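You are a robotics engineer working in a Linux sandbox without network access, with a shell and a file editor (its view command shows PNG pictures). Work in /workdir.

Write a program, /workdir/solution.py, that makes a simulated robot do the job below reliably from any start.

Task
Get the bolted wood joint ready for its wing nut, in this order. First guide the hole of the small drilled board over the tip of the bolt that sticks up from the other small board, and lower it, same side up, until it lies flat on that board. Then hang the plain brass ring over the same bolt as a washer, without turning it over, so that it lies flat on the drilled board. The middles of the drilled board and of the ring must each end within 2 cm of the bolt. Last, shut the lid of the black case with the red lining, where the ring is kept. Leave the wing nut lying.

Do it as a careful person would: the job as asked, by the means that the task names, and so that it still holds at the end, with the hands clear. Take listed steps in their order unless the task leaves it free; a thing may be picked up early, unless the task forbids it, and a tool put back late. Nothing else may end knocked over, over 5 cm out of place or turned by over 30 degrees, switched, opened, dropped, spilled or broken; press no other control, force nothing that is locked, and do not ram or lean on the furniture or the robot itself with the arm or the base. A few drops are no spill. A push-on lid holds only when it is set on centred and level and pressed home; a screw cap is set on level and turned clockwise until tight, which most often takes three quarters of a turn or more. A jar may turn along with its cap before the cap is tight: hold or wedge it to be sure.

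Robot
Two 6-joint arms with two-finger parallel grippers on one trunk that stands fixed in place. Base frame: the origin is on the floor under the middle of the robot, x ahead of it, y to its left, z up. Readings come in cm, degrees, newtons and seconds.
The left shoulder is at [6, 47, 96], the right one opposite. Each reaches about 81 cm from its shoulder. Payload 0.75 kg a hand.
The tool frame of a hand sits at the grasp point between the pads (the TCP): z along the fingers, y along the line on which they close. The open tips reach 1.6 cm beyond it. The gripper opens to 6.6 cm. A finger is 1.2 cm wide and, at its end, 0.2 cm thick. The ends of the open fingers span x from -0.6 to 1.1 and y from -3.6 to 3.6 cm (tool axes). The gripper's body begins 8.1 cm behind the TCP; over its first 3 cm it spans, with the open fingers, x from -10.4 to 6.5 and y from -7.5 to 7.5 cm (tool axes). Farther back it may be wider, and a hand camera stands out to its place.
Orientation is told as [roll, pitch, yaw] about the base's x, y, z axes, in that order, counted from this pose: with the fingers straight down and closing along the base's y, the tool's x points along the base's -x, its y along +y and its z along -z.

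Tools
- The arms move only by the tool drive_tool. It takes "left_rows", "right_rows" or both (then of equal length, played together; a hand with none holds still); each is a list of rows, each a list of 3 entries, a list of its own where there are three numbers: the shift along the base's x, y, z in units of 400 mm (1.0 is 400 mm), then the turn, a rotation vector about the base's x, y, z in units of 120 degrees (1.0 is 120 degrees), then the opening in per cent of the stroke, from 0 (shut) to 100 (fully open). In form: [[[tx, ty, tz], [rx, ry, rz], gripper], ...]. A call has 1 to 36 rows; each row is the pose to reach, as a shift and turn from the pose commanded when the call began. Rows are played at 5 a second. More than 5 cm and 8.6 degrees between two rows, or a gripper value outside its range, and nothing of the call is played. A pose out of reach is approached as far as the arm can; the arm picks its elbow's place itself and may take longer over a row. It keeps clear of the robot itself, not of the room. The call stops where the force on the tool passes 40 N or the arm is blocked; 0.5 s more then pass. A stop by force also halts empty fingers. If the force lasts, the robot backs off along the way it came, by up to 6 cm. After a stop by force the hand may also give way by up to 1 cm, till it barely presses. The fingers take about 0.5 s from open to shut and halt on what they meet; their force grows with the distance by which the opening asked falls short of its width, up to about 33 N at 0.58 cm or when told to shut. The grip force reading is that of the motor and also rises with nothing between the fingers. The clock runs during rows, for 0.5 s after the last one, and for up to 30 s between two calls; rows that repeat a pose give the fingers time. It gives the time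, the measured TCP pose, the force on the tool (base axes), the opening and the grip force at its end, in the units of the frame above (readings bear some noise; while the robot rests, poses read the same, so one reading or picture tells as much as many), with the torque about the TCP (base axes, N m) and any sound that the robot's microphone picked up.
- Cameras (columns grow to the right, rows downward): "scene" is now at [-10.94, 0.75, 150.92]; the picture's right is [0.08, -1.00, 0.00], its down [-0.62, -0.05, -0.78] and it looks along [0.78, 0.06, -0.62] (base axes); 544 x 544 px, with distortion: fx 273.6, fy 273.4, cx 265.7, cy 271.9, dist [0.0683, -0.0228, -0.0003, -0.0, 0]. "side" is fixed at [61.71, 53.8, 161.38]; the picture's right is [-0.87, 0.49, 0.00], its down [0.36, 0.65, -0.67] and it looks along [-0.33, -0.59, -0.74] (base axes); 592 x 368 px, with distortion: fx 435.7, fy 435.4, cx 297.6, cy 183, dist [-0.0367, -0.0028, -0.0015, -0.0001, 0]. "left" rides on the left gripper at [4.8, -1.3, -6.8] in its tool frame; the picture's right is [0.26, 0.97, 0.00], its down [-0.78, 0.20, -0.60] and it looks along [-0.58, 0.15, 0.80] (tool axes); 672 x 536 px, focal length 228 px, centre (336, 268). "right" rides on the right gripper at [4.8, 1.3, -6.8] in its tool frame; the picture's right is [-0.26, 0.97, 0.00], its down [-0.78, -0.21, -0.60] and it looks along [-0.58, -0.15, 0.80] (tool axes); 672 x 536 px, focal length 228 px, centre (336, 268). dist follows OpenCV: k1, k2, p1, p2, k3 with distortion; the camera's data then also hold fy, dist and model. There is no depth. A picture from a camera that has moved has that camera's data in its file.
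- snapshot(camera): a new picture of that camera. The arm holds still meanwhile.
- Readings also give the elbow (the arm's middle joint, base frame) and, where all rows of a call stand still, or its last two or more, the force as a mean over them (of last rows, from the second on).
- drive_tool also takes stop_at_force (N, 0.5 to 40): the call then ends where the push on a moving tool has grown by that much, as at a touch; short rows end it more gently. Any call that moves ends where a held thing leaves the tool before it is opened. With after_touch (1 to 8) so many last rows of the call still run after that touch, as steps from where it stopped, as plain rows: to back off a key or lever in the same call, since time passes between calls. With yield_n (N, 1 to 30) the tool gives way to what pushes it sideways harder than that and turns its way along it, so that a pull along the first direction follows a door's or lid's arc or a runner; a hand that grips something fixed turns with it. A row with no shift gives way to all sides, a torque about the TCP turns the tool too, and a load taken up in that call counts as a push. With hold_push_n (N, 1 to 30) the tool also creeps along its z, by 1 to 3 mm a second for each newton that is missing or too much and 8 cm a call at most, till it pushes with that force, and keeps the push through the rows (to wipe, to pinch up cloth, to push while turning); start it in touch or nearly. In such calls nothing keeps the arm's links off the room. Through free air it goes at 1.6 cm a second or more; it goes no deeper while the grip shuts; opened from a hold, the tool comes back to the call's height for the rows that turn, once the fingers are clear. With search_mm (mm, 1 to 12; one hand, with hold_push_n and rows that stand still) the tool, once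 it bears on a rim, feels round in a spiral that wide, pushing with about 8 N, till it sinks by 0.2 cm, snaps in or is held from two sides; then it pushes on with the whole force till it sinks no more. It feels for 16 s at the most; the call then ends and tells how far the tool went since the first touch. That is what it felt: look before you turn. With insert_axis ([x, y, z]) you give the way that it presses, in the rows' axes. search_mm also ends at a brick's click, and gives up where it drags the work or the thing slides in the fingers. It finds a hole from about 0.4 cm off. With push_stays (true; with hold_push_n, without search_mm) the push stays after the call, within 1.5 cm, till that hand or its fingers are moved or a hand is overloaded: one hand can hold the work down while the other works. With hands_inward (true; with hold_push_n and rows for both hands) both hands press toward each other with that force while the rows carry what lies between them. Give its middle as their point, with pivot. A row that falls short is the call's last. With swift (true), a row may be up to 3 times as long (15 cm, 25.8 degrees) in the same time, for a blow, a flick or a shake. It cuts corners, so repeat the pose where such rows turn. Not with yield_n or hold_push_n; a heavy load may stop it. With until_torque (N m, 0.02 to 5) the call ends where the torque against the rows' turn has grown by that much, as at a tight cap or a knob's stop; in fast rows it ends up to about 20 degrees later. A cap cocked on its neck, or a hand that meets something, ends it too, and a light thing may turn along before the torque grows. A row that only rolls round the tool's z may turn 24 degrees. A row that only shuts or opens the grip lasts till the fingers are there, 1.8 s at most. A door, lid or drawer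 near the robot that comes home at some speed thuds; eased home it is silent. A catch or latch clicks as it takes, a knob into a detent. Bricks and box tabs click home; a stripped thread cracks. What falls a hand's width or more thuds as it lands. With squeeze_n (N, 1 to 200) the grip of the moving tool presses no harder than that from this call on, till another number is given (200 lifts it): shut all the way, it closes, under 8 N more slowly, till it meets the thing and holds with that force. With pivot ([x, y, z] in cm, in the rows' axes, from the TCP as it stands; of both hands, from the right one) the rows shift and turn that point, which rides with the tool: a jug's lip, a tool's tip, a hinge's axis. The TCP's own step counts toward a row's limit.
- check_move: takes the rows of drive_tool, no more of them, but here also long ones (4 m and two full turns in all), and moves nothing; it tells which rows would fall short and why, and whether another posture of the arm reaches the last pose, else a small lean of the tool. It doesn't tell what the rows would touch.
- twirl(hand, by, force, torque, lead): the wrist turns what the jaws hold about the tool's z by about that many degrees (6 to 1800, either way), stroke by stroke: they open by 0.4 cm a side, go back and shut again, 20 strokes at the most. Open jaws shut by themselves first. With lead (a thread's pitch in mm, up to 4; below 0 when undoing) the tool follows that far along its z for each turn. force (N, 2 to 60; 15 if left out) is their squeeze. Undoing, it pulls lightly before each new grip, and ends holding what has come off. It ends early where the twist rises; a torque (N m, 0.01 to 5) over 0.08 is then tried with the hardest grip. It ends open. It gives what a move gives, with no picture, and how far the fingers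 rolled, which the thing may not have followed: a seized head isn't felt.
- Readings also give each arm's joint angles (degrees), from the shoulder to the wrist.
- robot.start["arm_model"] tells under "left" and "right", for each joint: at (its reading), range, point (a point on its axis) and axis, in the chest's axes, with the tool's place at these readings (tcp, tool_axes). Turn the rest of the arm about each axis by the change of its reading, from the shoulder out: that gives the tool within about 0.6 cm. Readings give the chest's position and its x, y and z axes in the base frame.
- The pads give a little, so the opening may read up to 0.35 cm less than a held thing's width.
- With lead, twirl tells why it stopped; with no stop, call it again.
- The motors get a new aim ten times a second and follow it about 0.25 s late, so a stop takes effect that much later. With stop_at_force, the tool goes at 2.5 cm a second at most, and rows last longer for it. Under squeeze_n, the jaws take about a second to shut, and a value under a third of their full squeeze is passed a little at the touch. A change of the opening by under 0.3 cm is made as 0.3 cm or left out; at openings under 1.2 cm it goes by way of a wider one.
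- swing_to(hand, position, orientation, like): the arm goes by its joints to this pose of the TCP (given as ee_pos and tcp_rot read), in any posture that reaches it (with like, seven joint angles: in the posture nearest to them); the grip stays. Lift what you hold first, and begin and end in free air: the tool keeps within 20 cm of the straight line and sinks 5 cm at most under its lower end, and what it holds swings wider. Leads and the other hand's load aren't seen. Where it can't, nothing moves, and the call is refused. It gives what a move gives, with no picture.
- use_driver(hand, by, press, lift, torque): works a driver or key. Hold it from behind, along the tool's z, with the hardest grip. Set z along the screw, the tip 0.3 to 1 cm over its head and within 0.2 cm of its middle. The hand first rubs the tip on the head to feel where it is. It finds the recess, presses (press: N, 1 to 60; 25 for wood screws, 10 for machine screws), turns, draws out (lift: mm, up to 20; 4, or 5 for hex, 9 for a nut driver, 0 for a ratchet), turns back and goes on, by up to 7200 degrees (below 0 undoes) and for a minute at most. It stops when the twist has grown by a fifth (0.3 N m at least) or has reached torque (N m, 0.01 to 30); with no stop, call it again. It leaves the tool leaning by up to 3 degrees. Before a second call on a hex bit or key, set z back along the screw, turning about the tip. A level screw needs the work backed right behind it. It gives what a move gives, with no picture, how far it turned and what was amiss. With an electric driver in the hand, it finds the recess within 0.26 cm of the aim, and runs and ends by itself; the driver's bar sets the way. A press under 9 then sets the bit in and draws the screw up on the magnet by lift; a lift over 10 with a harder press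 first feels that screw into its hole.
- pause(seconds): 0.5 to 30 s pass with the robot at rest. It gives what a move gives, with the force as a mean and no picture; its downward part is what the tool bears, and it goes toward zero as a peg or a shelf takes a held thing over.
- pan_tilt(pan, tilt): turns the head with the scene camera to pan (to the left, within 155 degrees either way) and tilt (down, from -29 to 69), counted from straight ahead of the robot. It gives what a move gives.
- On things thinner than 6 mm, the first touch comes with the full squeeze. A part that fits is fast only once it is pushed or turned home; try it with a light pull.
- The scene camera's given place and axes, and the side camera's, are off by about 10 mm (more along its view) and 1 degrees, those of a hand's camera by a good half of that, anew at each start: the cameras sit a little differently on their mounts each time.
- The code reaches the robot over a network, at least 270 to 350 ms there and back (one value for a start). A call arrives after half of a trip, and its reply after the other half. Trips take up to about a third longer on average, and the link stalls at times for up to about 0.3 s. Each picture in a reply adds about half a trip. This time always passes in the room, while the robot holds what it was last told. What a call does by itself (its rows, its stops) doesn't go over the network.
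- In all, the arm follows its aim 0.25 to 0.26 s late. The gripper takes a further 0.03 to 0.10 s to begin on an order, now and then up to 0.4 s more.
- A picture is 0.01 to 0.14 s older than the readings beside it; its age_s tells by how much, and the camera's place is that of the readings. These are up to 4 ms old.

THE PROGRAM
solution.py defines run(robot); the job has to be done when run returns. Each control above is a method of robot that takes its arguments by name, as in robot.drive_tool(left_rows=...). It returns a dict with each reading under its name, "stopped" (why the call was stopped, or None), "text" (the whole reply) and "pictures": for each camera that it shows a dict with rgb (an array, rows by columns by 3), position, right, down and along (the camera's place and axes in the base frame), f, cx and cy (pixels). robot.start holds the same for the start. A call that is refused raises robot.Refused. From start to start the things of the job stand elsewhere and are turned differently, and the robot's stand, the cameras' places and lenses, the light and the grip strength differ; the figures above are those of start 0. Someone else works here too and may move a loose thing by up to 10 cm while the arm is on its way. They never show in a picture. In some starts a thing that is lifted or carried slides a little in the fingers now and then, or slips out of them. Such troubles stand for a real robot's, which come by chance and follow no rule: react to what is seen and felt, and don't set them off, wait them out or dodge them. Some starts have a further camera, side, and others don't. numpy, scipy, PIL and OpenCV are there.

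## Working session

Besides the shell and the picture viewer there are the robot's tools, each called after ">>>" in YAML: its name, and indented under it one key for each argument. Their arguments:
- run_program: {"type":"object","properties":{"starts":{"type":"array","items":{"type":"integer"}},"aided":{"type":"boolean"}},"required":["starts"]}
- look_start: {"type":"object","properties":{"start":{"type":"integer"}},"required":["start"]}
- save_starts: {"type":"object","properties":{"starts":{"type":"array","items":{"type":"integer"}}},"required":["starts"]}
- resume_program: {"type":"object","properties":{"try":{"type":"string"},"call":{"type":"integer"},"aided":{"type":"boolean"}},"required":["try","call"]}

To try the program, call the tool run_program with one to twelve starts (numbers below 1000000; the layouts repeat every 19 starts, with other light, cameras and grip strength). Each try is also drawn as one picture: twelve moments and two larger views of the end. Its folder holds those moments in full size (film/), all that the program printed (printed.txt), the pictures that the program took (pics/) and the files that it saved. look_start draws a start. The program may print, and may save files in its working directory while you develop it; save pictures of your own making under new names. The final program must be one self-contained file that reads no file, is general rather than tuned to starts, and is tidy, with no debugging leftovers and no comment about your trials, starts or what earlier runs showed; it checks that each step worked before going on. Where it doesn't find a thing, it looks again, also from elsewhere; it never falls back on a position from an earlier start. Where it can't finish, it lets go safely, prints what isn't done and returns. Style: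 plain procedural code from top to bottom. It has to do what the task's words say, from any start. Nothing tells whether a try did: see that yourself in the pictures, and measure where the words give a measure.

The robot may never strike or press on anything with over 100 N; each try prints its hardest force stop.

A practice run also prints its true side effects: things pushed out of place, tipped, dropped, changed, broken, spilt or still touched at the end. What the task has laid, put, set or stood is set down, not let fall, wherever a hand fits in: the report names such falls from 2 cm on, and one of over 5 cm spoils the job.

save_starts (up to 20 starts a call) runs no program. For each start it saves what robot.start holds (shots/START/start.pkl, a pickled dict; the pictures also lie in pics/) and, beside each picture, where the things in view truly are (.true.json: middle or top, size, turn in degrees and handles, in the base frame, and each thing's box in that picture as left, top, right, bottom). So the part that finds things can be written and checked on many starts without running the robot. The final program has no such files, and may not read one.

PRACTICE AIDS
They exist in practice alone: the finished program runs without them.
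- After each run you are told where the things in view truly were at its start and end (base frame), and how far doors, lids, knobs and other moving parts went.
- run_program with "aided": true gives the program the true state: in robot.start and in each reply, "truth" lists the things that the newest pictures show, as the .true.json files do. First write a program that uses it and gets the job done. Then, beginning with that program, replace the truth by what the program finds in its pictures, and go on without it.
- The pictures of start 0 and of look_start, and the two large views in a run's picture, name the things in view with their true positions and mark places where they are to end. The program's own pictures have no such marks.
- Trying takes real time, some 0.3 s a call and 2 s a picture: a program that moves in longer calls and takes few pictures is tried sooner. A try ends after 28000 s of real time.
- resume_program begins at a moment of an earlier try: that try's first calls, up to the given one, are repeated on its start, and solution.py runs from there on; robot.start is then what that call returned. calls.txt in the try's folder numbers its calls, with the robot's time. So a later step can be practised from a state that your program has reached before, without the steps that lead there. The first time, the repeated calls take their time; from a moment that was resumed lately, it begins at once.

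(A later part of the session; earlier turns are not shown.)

```bash
cd /workdir; cat dev/p4_task.py
```

```text
# ---------------------------------------------------------------- looking round and handling

LEAN = 30.0   # with this lean the hand's camera looks straight down past the fingertips
OVERHEAD = attitude(0, LEAN, 180)
LOOKOUTS = [(38, 14), (44, 16), (42, 20), (36, 26), (36, 5), (48, 26), (46, 6), (30, 16)]


def set_up(left, scene):
    """Clears the view, turns the left hand's camera to the top, measures how it sits and looks for the boards."""
    travel(scene.right, [22, -30, 116], attitude(0, 0))
    travel(left, [34, 14, 110], attitude(0, 10, 90))
    travel(left, [36, 12, 105], OVERHEAD)
    left.eye = left.lens = relative(camera_pose(snapshot(left)), pose(left.p, left.R))
    pictures = []
    for spot in LOOKOUTS[:3]:
        travel(left, [*spot, left.bench + 20], OVERHEAD)
        pictures.append(snapshot(left))
    find_lens(left, [make_view(left, picture) for picture in pictures])
    for _ in range(2):
        n = find_skew(left, [make_view(left, picture) for picture in pictures])
    log("skew", n, turn_between(np.eye(3), left.skew), left.bench, left.lens.at)  # DEV
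    for picture in pictures[::-1]:
        view = make_view(left, picture)
        scene.drilled = scene.drilled or see_drilled(left, view)
        scene.bolted = scene.bolted or see_bolted(left, view)


def search(arm, find, name):
    """Looks for a thing from where the hand is, then from each lookout."""
    thing = find(look(arm))
    for spot in LOOKOUTS:
        if thing is not None:
            return thing
        rise(arm, arm.bench + 20)
        travel(arm, [*spot, arm.bench + 20], OVERHEAD)
        thing = find(look(arm))
    if thing is None:
        raise Trouble(f"{name} was not found")
    return thing


def least_heading(arm, p):
    """The heading farthest to the right that the wrist allows at p with the camera on top."""
    return bearing(p - arm.shoulder) + 12


def lean_for(arm, places):
    """The lean with which the arm reaches out to all these places."""
    beyond = max(length((p - arm.shoulder)[:2]) for p in places) - ARM_LENGTH
    return max(LEAN, np.degrees(np.arcsin(np.clip(beyond / HAND_LENGTH, 0, 0.8))))


def close_in(arm, thing, grasp, follow, heights):
    """Comes down on a thing by stages, looking after each, and starts over where it has been moved."""
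    stage, tolerance = 0, 0.2
    for _ in range(20):
        aim = grasp(thing)
        travel(arm, aim.at + heights[stage] * UP, aim.axes, step=2.0 if heights[stage] > 3 else 0.8)
        before, thing = thing, follow(look(arm), thing)
        if thing is None:
            break
        off = grasp(thing).at + heights[stage] * UP - arm.p
        log("  close", heights[stage], thing.at, np.degrees(thing.axes[:2, 2]), off)  # DEV
        if length(thing.at - before.at) > 1.5:
            rise(arm, aim.at[2] + heights[0])
            stage = 0
        elif stage < len(heights) - 1:
            stage += length(off[:2]) < 0.4 + 0.3 * heights[stage + 1]
        elif np.abs(off).max() < tolerance:
            return thing
        else:
            tolerance = min(tolerance + 0.05, 0.45)
    raise Trouble("the hand could not close in")


def take(arm, at, width):
    """Shuts the fingers on a level thing of this width and notes how it sits in the hand."""
    arm.origin = pose(arm.p, arm.R)
    grip(arm, 0)
    log("  grip", arm.opening)  # DEV
    if abs(arm.opening - width) > 0.4:
        raise Trouble("the grasp missed")
    across = -arm.origin.axes[:, 1]
    ahead = level(bearing(across) - 90)
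    arm.held = relative(pose(at, np.c_[ahead, across, np.cross(ahead, across)]), arm.origin)
    arm.held.at[1] = 0.0


def carry(arm, at, heading, step=2.0):
    """Brings the held thing, level, to a place and heading."""
    R = turn(UP * heading) @ arm.held.axes.T
    travel(arm, at - R @ arm.held.at, R, step)


def sink(arm, at, heading, step):
    """Lets the held thing down toward a place; tells by how much it stays above it."""
    R = turn(UP * heading) @ arm.held.axes.T
    go(arm, at - R @ arm.held.at, R, step, rest=1)
    check_hold(arm)
    return (arm.p + arm.R @ arm.held.at - at)[2]


def set_down(arm, at, heading):
    """Lowers the held thing till it bears lightly at this place, and lets go of it."""
    for allowed in (0.7, 1.3):
        above = sink(arm, at - 0.4 * UP, heading, 0.4) - 0.4
        log("  lower", above, dev_offset())  # DEV
        if above < allowed:
            look(arm)  # DEV
            return release(arm)
    raise Trouble("the thing did not go down")


def release(arm):
    """Opens the fingers a little, lifts them off the thing and rises clear."""
    grip(arm, min(100, 100 * (arm.opening + 1.6) / STROKE))
    arm.held = None
    rise(arm, arm.p[2] + 2.5, step=0.6)
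    arm.grip = 100
    rise(arm, arm.bench + 14)


def let_go(arm):
    """Sets what the hand holds back where it was taken, opens the fingers and rises clear."""
    try:
        if arm.held is not None and arm.opening > 3:
            height = max(arm.bench + 10, arm.origin.at[2] + 3)
            rise(arm, height, step=1.0)
            travel(arm, np.r_[arm.origin.at[:2], height], arm.origin.axes)
            go(arm, arm.origin.at, arm.origin.axes, step=0.8, rest=1)
    finally:
        release(arm)


def works(action, arm, *arguments):
    """Tells whether an action ends without trouble."""
    try:
        action(arm, *arguments)
    except (Trouble, arm.robot.Refused) as trouble:
        print(f"{action.__name__}: {trouble}")
        look(LEFT[-1])  # DEV
        log("TROUBLE", action.__name__, trouble, arm.reply["t"], arm.p, arm.opening, arm.heard, truth("drilled board"), truth("brass ring"))  # DEV
        return False
    return True


def achieve(step, check, arm, scene):
    """Does a step till its check passes; after trouble it lets go and begins again, a few times."""
    for _ in range(6):
        if not works(step, arm, scene):
            works(let_go, arm)
        if works(check, arm, scene):
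            return True
    return False


# ---------------------------------------------------------------- the drilled board

def see_drilled(arm, view, last=None):
    return find_board(view, DRILLED_LENGTH, 0, arm.bench + BOARD_THICKNESS, last)


def see_bolted(arm, view, last=None):
    return find_board(view, BOLTED_LENGTH, BOLT_HEIGHT, arm.bench + BOARD_THICKNESS, last)


def see_joint(arm, view, last=None):
    return find_board(view, DRILLED_LENGTH, BOLT_HEIGHT - BOARD_THICKNESS, arm.bench + 2 * BOARD_THICKNESS, last)


def see_held_board(arm):
    """Looks, follows the board's slides in the fingers and masks it; gives the view and the board."""
    view = look(arm)
    board = fit_board(view, attached(arm.held, view.hand), DRILLED_LENGTH, [1, 0.1, 1, 0.1, 3, 0.1], hole=True)
    log("    held", relative(board, view.hand).at, np.degrees(board.axes[:2, 2]), np.array(board.match))  # DEV
    if agreement(board) > 0.55:
        arm.held = relative(board, view.hand)
    board = attached(arm.held, view.hand)
    corners = np.array([[a * DRILLED_LENGTH / 2, b * BOARD_WIDTH / 2, 0] for a in (-1, 1) for b in (-1, 1)])
    hide(view, board.at + corners @ board.axes.T)
    return view, board


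def take_board(arm, board, bolted):
    """Grasps the drilled board across its middle, the camera over the hole."""
    def grasp(board):
        least = least_heading(arm, board.at)
        heading = max(least, (bearing(board.axes[:, 0]) - least + 25) % 180 + least - 25)
        lean = min(lean_for(arm, [board.at, (bolted or board).at]), 40)
        ahead = np.clip((attitude(0, lean, 180) @ arm.lens.at)[0], -0.6, 0.9)
        return pose(board.at - ahead * level(heading), attitude(heading, lean, 180))

    board = close_in(arm, board, grasp, lambda view, last: see_drilled(arm, view, last), (11, 5, 2.2, 0))
    arm.bench = board.at[2] - BOARD_THICKNESS
    take(arm, board.at, BOARD_WIDTH)
    see_held_board(arm)


def clear_heading(arm, view, bolted):
    """The heading, within reach, at which the held board has most room beyond the bolt."""
    least = least_heading(arm, bolted.at)
    above = np.r_[bolted.at[:2], arm.p[2]]
    clutter = (~view.wood | (view.gold > 0.12)) * view.open
    spots = np.array([[a, b, 0] for a in np.arange(4, 8.6, 0.25) for b in np.arange(-3.75, 3.8, 0.25)])

    def crowding(heading):
        covered = np.nan_to_num(sample(clutter, project(view, bolted.at + spots @ turn(UP * heading).T)))
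        short = length(above - within_reach(arm, above, turn(UP * heading) @ arm.held.axes.T))
        return covered.mean() + 0.001 * abs(heading - least - 15) + short

    return min(least + np.arange(0, 90, 5), key=crowding)


def sight_bolt(arm, scene, height):
    """Finds the bolt from beside it, where the held board does not hide it; gives a heading for that board."""
    beside = np.array([-2, 13])
    spots = [arm.origin.at[:2] + shift for shift in ((0, 0), (0, -6), (6, -3), (0, 6), (6, -10), (0, -12))]
    if scene.bolted is not None:
        spots.insert(0, scene.bolted.at[:2] + beside)
    for _ in range(10):
        spot = np.r_[spots[0], height]
        spots = spots[1:] + spots[:1]
        carry(arm, spot, max(-10, least_heading(arm, spot)))
        view, _ = see_held_board(arm)
        before, found = scene.bolted, see_bolted(arm, view, scene.bolted)
        if found is not None:
            scene.bolted = found
            if before is not None and length(found.at - before.at) < 3:
                return clear_heading(arm, view, found)
            spots.insert(0, found.at[:2] + beside)
    raise Trouble("the bolt was not found")


def hover(arm, tip, gap, heading):
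    """Holds the hole this far over the tip's supposed place; gives the tip as seen through it and how far off it is."""
    carry(arm, tip + (BOARD_THICKNESS + gap) * UP, heading, step=2.0 if gap > 1.2 else 0.5)
    view, board = see_held_board(arm)
    mouth = board.at - BOARD_THICKNESS * board.axes[:, 2]
    aside = find_tip(view, board, max(mouth[2] - tip[2], 0))
    log("  hover", gap, mouth - tip, aside, dev_offset())  # DEV
    return (None, None) if aside is None else (np.r_[(mouth + aside)[:2], tip[2]], length(aside))


def thread(arm, guess, heading):
    """Lines the hole up with the bolt's tip and sinks it on; gives the tip's place, or None if it is not there."""
    for shift in [0 * UP] + [0.8 * level(heading + angle) for angle in (90, 180, 270, 0)]:
        tip, _ = hover(arm, guess + shift, 1.5, heading)
        if tip is not None:
            break
    for _ in range(25):
        if tip is not None:
            tip, off = hover(arm, tip, 0.8, heading)
        if tip is None:
            return None
        if off < 0.15 and all(sink(arm, tip + (BOARD_THICKNESS - depth) * UP, heading, 0.25) < 0.45 for depth in (0.7, 1.5)):
            return tip
    raise Trouble("the hole did not go over the bolt")


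def mount_board(arm, scene):
    """Puts the drilled board over the bolt."""
    take_board(arm, scene.drilled or search(arm, lambda view: see_drilled(arm, view), "the drilled board"), scene.bolted)
    top = arm.bench + BOARD_THICKNESS
    height = top + BOLT_HEIGHT + BOARD_THICKNESS + 1.6
    rise(arm, height)
    for _ in range(4):
        heading = sight_bolt(arm, scene, height)
        log("bolt", scene.bolted.at, scene.bolted.mark, heading)  # DEV
        tip = thread(arm, np.r_[scene.bolted.mark[:2], top + BOLT_HEIGHT], heading)
        if tip is not None:
            scene.joint = pose(np.r_[tip[:2], top + BOARD_THICKNESS], turn(UP * heading))
            return set_down(arm, scene.joint.at, heading)
        rise(arm, height)
    raise Trouble("the bolt did not show through the hole")


def step_back(arm, joint):
    """Takes the empty hand to where it sees the joint and its bolt at a slant."""
    heading = least_heading(arm, joint.at) + 10
    travel(arm, joint.at - 5 * level(heading) + 9 * UP, attitude(heading, LEAN, 180))


def check_board(arm, scene):
    """Finds the drilled board and checks from close by that it lies on the other one with the bolt through it."""
    scene.drilled = None
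    for _ in range(3):
        if scene.joint is not None:
            step_back(arm, scene.joint)
        board = search(arm, lambda view: see_drilled(arm, view) or see_joint(arm, view, scene.joint), "the drilled board")
        if not board.bolt:
            scene.drilled = board
            break
        scene.joint = board
        if length(board.at - arm.p) < 13:
            return
    raise Trouble("the drilled board is not on the bolt")


# ---------------------------------------------------------------- the ring

def sight_case(arm):
    """Finds the open case and leaves the hand over its near corner; gives the case and the view."""
    height = arm.bench + CASE_HEIGHT
    rise(arm, arm.bench + 18)
    red = search(arm, lambda view: lining_seen(view, height), "the case")
    for back, up in ((13, 13), (13, 13), (17, 15), (11, 17)):
        spot = red - back * level(least_heading(arm, red) + 4) + up * UP
        aim = spot + 7 * level(least_heading(arm, red))
        R = attitude(least_heading(arm, aim), lean_for(arm, [aim]), 180)
        travel(arm, within_reach(arm, spot, R), R)
        view = look(arm)
        case = find_case(view, height)
        if case is not None:
            return case, view
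        again = lining_seen(view, height)
        red = red if again is None else again
    raise Trouble("the case was not found")


def take_ring(arm, ring, joint):
    """Grasps the ring across its outside with the fingertips."""
    def grasp(ring):
        heading = least_heading(arm, ring.at)
        R = attitude(heading, lean_for(arm, [ring.at, joint.at]), 180)
        return pose(ring.at - 0.18 * level(heading) - 0.5 * UP - R @ finger_corners(0, 0, 0)[2], R)

    ring = close_in(arm, ring, grasp, lambda view, last: find_ring(view, [last.at[2]], last), (4.5, 1.8, 0))
    log("  ring true", truth("brass ring") and ring.at - truth("brass ring")["centre"], arm.bench - 80)  # DEV
    take(arm, ring.at, 2 * RING_RADIUS)


def look_past_ring(arm):
    """Looks, follows the ring's slides in the fingers and masks it."""
    view = look(arm)
    ring = fit_ring(view, attached(arm.held, view.hand), [1, 0.1, 1, 0.1, 3, 0.01])
    log("  held ring", relative(ring, view.hand).at - arm.held.at, np.degrees(ring.axes[:2, 2]), ring.match)  # DEV
    if ring.match[0] > 0.6:
        arm.held.at = relative(ring, view.hand).at
    hide(view, attached(arm.held, view.hand).at + circle(RING_RADIUS, 0, 16)[:, 0])
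    return view


def sight_joint(arm, joint, heading):
    """Finds the joint again with the ring in hand: by its outline from above, or else by its bolt from farther off."""
    carry(arm, joint.at + 4.5 * UP, heading)
    found = fit_board(look_past_ring(arm), joint, DRILLED_LENGTH)
    log("  joint below", found.at - joint.at, found.match, found.shown)  # DEV
    if found.match.min() > 0.4 and agreement(found) > 0.7:
        return found
    for shift in ([-2, 8, 9], [-5, 2, 14], [0, 12, 14]):
        carry(arm, joint.at + shift, least_heading(arm, joint.at + shift) + 5)
        found = see_joint(arm, look_past_ring(arm), joint)
        if found is not None:
            return found
    raise Trouble("the joint was not found")


def hang_ring(arm, scene):
    """Takes the ring and lays it round the bolt."""
    scene.case, view = sight_case(arm)
    ring = find_ring(view, [scene.case.at[2] + RING_THICKNESS / 2])
    if ring is None:
        ring = search(arm, lambda view: find_ring(view, arm.bench + RING_THICKNESS / 2 + np.array([0, 1.9, 3.8, 5])), "the ring")
    take_ring(arm, ring, scene.joint)
    rise(arm, max(arm.p[2] + 3, arm.bench + 9), step=0.8)
    scene.joint = sight_joint(arm, scene.joint, least_heading(arm, scene.joint.at) + 5)
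    heading = least_heading(arm, scene.joint.at) + 5
    carry(arm, scene.joint.at + 4 * UP, heading)
    set_down(arm, scene.joint.at + RING_THICKNESS / 2 * UP, heading)


def check_ring(arm, scene):
    """Checks that the ring lies flat on the drilled board, round the bolt."""
    check_board(arm, scene)
    place = pose(scene.joint.at + RING_THICKNESS / 2 * UP, np.eye(3))
    ring = find_ring(look(arm), [place.at[2]], place)
    log("  ring laid", ring and ring.at - place.at)  # DEV
    if ring is None or length((ring.at - place.at)[:2]) > RING_BORE or abs(ring.at[2] - place.at[2]) > 0.9:
        raise Trouble("the ring is not round the bolt")


# ---------------------------------------------------------------- the lid

def watch_case(arm, case):
    """Takes the hand to the side of the case, out of the other hand's way, and looks at it."""
    rise(arm, arm.bench + 18)
    travel(arm, np.r_[case.at[:2] + [-8, 30], arm.bench + 20], attitude(-28, 45, 180))
    return look(arm)


def on_lid(case, angle, along, out):
    """A point of the lid, opened by this angle: so far along from the hinge and so far out from its rim."""
    back = level(bearing(case.axes[:, 1] * np.sign(case.axes[:, 1] @ case.at)))
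    aside = np.cross(UP, back)
    return case.at + LID_LENGTH / 2 * back + aside + turn(aside * angle) @ (out * UP - along * back)


def ease_down(arm, case):
    """Takes the lid's edge between the open fingers, tips it with the far one and lets it down on the near one."""
    hinge = on_lid(case, 0, 0, 0)
    back = hinge - on_lid(case, 0, 1, 0)
    aside = np.cross(UP, back)
    down = attitude(bearing(hinge + 8 * back - arm.shoulder), 33)[:, 2]
    far = np.cross(down, aside) / length(np.cross(down, aside))
    R = np.c_[np.cross(down, far), -far, down]
    start = on_lid(case, LID_OPEN, LID_LENGTH, LID_DEPTH) + 2 * back - 2 * UP - 1.6 * down - STROKE / 2 * far
    rise(arm, hinge[2] + 20)
    travel(arm, hinge - 20 * back + 4 * aside + 27 * UP, R)
    travel(arm, start + 7 * UP, R)
    travel(arm, start, R, step=1.0)
    for angle in (95, 82, 70):
        go(arm, on_lid(case, angle, LID_LENGTH, LID_DEPTH) + 1.2 * down - STROKE / 2 * far, R, step=1.0)
    for angle in (45, 30, 15):
        go(arm, on_lid(case, angle, LID_LENGTH, 0) + 0.4 * down + STROKE / 2 * far, R, step=1.0)
    go(arm, arm.p - 3.5 * back - 0.5 * UP, R, step=0.4)
    travel(arm, arm.p + 4 * UP, R)


def press_home(arm, case):
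    """Presses on the lid's front with shut fingers, harder and harder, till its catch clicks."""
    arm.grip = 0
    R = attitude(bearing(case.at - arm.shoulder), 10)
    travel(arm, on_lid(case, 0, LID_LENGTH - 1.8, LID_DEPTH + 2.5) - 1.6 * R[:, 2], R)
    for shift in [1.5] + [0.6] * 18:
        if "click" in arm.heard or not push(arm, -shift * UP):
            break
        log("  press", arm.p, arm.reply["right_wrist_force"], arm.heard)  # DEV
    push(arm, 14 * UP, 12)


def shut_lid(arm, scene):
    """Shuts the lid with this hand while the left one watches."""
    view = watch_case(scene.left, scene.case)
    log("  open", stands_open(view, scene.case))  # DEV
    if not scene.lowered or stands_open(view, scene.case):
        case = find_case(view, scene.case.at[2], scene.case)
        log("case again", case and case.at - scene.case.at)  # DEV
        if case is None or length(case.at - scene.case.at) > 1.5:
            scene.case, _ = sight_case(scene.left)
            watch_case(scene.left, scene.case)
        arm.grip = 100
        ease_down(arm, scene.case)
        scene.lowered = True
        if stands_open(look(scene.left), scene.case):
            raise Trouble("the lid did not come down")
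    press_home(arm, scene.case)


def check_lid(arm, scene):
    """Checks that the catch has clicked and that no lining shows."""
    if "click" not in arm.heard or stands_open(look(scene.left), scene.case):
        raise Trouble("the lid is not shut")


def run(robot):
    left, right = make_arm(robot, "left"), make_arm(robot, "right")
    dev_start(robot, left)  # DEV
    scene = SimpleNamespace(left=left, right=right, drilled=None, bolted=None, joint=None, case=None, lowered=False)
    steps = [("putting the drilled board on the bolt", mount_board, check_board, left),
             ("hanging the ring on the bolt", hang_ring, check_ring, left),
             ("shutting the lid", shut_lid, check_lid, right)]
    if works(set_up, left, scene):
        while steps and achieve(*steps[0][1:], scene):
            steps.pop(0)
    if steps:
        print("Not done:", ", ".join(step[0] for step in steps))
```

```bash
cd /workdir; cat dev/dbg.py; cat dev/ed.py; cat dev/off.py; cat dev/t26.py; cat build.sh; cat dev/tr.sh dev/lg.sh dev/show.py; ls runs | tail -15
```

```text
import pickle, time, sys
PICS = []
MOVES = []
LOG = None
np.set_printoptions(precision=2, suppress=True, linewidth=220, legacy='1.25')
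def log(*a):
    print(*[round(x, 2) if isinstance(x, float) else x for x in a], file=LOG, flush=True)
LEFT = []
def dev_start(robot, left):
    global LOG
    LEFT.append(left)
    LOG = open('log.txt', 'w')
def snapshot(arm):
    r = arm.robot.snapshot(camera=arm.name)
    f = sys._getframe(1)
    while f.f_code.co_name in ('look', 'see_held_board', 'look_past_ring'): f = f.f_back
    p = dict(r['pictures'][arm.name]); p['cam'] = arm.name; p['tag'] = f.f_code.co_name
    p['read'] = {k: v for k, v in r.items() if k != 'pictures'}
    p['last'] = {k: v for k, v in arm.reply.items() if k != 'pictures'}
    p['state'] = {k: getattr(arm, k) for k in ('skew', 'bench', 'lens', 'eye', 'held') if hasattr(arm, k)}
    q = dict(p); q['rgb'] = cv2.imencode('.png', np.asarray(p['rgb']), [cv2.IMWRITE_PNG_COMPRESSION, 1])[1]
    PICS.append(q)
    log(f"  [pic {len(PICS) - 1} {p['tag']}] t={arm.reply['t']}")
    return p
def truth(name):
    for p in PICS[::-1]:
        for t in p['read'].get('truth', []):
            if t['name'] == name:
                return t
def dev_offset():
    a, b = truth('drilled board'), truth('board with bolt')
    return a and b and ('true', np.array(b['centre']) - a['centre'] + [0, 0, 4.05], a['tilt'])
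def dump(robot):
    start = dict(robot.start); start['pictures'] = {k: {a: b for a, b in v.items() if a != 'rgb'} for k, v in start.get('pictures', {}).items()}
    pickle.dump(dict(pics=PICS, start=start, moves=MOVES), open('data.pkl', 'wb'))
    del PICS[:], MOVES[:]
_run = run
def run(robot):
    try:
        _run(robot)
    finally:
        dump(robot)
def sub(f,a,b,n=1):
    s=open(f).read(); assert s.count(a)>=1,(f,a); assert n==0 or s.count(a)==n,(f,a,s.count(a)); open(f,'w').write(s.replace(a,b))
def between(f,a,b,new):
    s=open(f).read(); i=s.index(a); j=s.index(b,i+1); open(f,'w').write(s[:i]+new+s[j:])
P1,P2,P3,P4='dev/p1_motion.py','dev/p2_vision.py','dev/p3_things.py','dev/p4_task.py'
"""offline helpers"""
import pickle,sys,glob,cv2,numpy as np,types
sys.path[:0]=['/workdir','/workdir/dev']
from mont import mont
np.set_printoptions(precision=2,suppress=True,linewidth=220)
S=types.ModuleType('S')
exec(compile(''.join(open(f).read() for f in sorted(glob.glob('/workdir/dev/p[0-9]_*.py'))),'sol','exec'),S.__dict__)
S.log=lambda *a:None
def load(run):
    D=pickle.load(open(f'/workdir/runs/{run}/data.pkl','rb')); st=D['start']
    if 'pictures' not in st:
        st['pictures']=pickle.load(open(f"/workdir/shots/{run.split('start')[1]}/start.pkl",'rb'))['pictures']
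    arm=S.make_arm(types.SimpleNamespace(start=st),'left')
    arm.eye=arm.lens=S.relative(S.camera_pose(st['pictures']['left']),S.pose(arm.p,arm.R))
    return arm,[p for p in D['pics'] if p['cam']=='left']
def view(arm,p):
    arm.opening=p['last']['left_opening']
    for k,v in p.get('state',{}).items(): setattr(arm,k,v)
    if p['rgb'].ndim<3: p=dict(p,rgb=cv2.imdecode(p['rgb'],1))
    return S.make_view(arm,p)
def truth(p,n):
    t=[t for t in p['read'].get('truth',[]) if t['name']==n]
    return (np.array(t[0]['centre']),t[0]['yaw']) if t else (None,None)
def draw(v,things,box=None,k=1,txt='',gamma=1):
    im=(255*(v.rgb[...,::-1]/255)**gamma).astype(np.uint8); x0=y0=0
    if box is not None:
        x0,y0,w,h=[int(a) for a in box]; im=cv2.warpAffine(im,np.float32([[1,0,-x0],[0,1,-y0]]),(w,h))
    im=cv2.resize(im,None,fx=k,fy=k,interpolation=cv2.INTER_CUBIC)
    for t in things:
        if t is None: continue
        for q,a,f in zip(*t.dbg):
            if np.all(np.abs(q)<5000): cv2.circle(im,tuple((((q-[x0,y0]+.5)*k-.5)*16).round().astype(int)),20,(0,255,0) if a else (0,255,255) if f else (0,0,255),-1,cv2.LINE_AA,4)
    cv2.putText(im,txt,(4,16),0,.5,(255,255,255),1)
    return im
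RUNS=[r.split('/')[-1] for r in sorted(glob.glob('/workdir/runs/00[35]_*'))]
from off import *
import glob
out=[]
S.log=lambda *a: out.append(a) if a[0]=='    tilted' else None
res={}
for run in sorted(glob.glob('/workdir/runs/01[45]_*')):
    run=run.split('/')[-1]
    arm,P=load(run); n=0
    for i,p in enumerate(P):
        c,yaw=truth(p,'drilled board')
        if c is None or p['tag'] not in('close_in','search'): continue
        if p['tag']=='close_in' and p['last']['left_ee_pos'][1]<-5: continue
        if abs(c[2]-82.2)<.15:
            if not(i<90 or i>150): continue
            v=view(arm,p); out.clear()
            for h in (0,1.4):
                b=S.find_board(v,14,0,arm.bench+1.9+h)
                print(run,i,h,c,yaw,b and (b.at,S.slant(b),b.match), [(o[1],o[2]) for o in out[:1]])
        elif c[2]<81.1 and p['tag']=='close_in':
            n+=1
            if n>4: continue
            v=view(arm,p); out.clear()
            b=S.see_drilled(arm,v)
            if b is not None: res.setdefault(n,[]).append(np.r_[out[-1][2][:2],out[-1][1][2]-b.at[2],S.length(S.slant(b)),b.at[2]-1.9-arm.bench])
            else: print('none',run,i)
for n,r in res.items(): print(n,len(r),np.mean(r,0),np.std(r,0),np.abs(r).max(0))
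#!/bin/bash
# development build
cd /workdir; cat dev/p[0-9]_*.py dev/dbg.py ${1:+dev/$1.py} > solution.py; python3 -m pyflakes solution.py 2>/dev/null | head; python3 -c "import ast;ast.parse(open('/workdir/solution.py').read())"
#!/bin/bash
cd /workdir/runs
for d in $1_start*; do echo "$d hov $(grep -c '^  hover' $d/log.txt) none $(grep '^  hover' $d/log.txt | grep -c None) close $(grep -c '^  close' $d/log.txt) bolt $(grep -c '^bolt' $d/log.txt) press $(grep -c '^  press' $d/log.txt) $(grep '^skew' $d/log.txt | cut -d')' -f2 | cut -d']' -f1)]"; ../dev/lg.sh $d TROUBLE 900 | sed -E "s/the left hand was stopped: //; s/; the commanded pose is now the measured one//; s/\(the readings are from after the stop\)//; s/'(name|size|box|handles|kind)': ('[^']*'|\[[^]]*\]),? ?//g; s/'//g" | cut -c1-260; done
#!/bin/bash
# lg.sh run [pattern]
awk '/\[pic/{p=$2; next} {print p, $0}' /workdir/runs/$1/log.txt | grep -E "${2:-.}" | cut -c1-${3:-150}
import pickle,sys,cv2,numpy as np
sys.path.insert(0,'/workdir')
from mont import mont
# show.py out cols scale run:idx,idx run:tag
out,cols,sc=sys.argv[1],int(sys.argv[2]),float(sys.argv[3])
ims=[]
for a in sys.argv[4:]:
    run,sel=a.split(':')
    D=pickle.load(open(f'/workdir/runs/{run}/data.pkl','rb'))['pics']
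    for s in sel.split(','):
        idx=range(len(D)) if s=='all' else [int(s)%len(D)] if s.lstrip('-').isdigit() else range(*map(int,s.split('..'))) if '..' in s else [i for i,p in enumerate(D) if p['tag']==s]
        for i in idx:
            if i>=len(D): continue
            im=D[i]['rgb']; im=np.ascontiguousarray((cv2.imdecode(im,1) if im.ndim<3 else im)[...,::-1])
            cv2.putText(im,f"{run[4:]} {i} {D[i]['tag']}",(5,22),0,.7,(0,255,0),2)
            ims.append(im)
mont(ims,cols,out,sc)
014_start34
014_start36
014_start52
015_start13
015_start21
015_start22
015_start23
015_start24
015_start25
015_start27
015_start28
015_start29
015_start30
015_start34
015_start36
```

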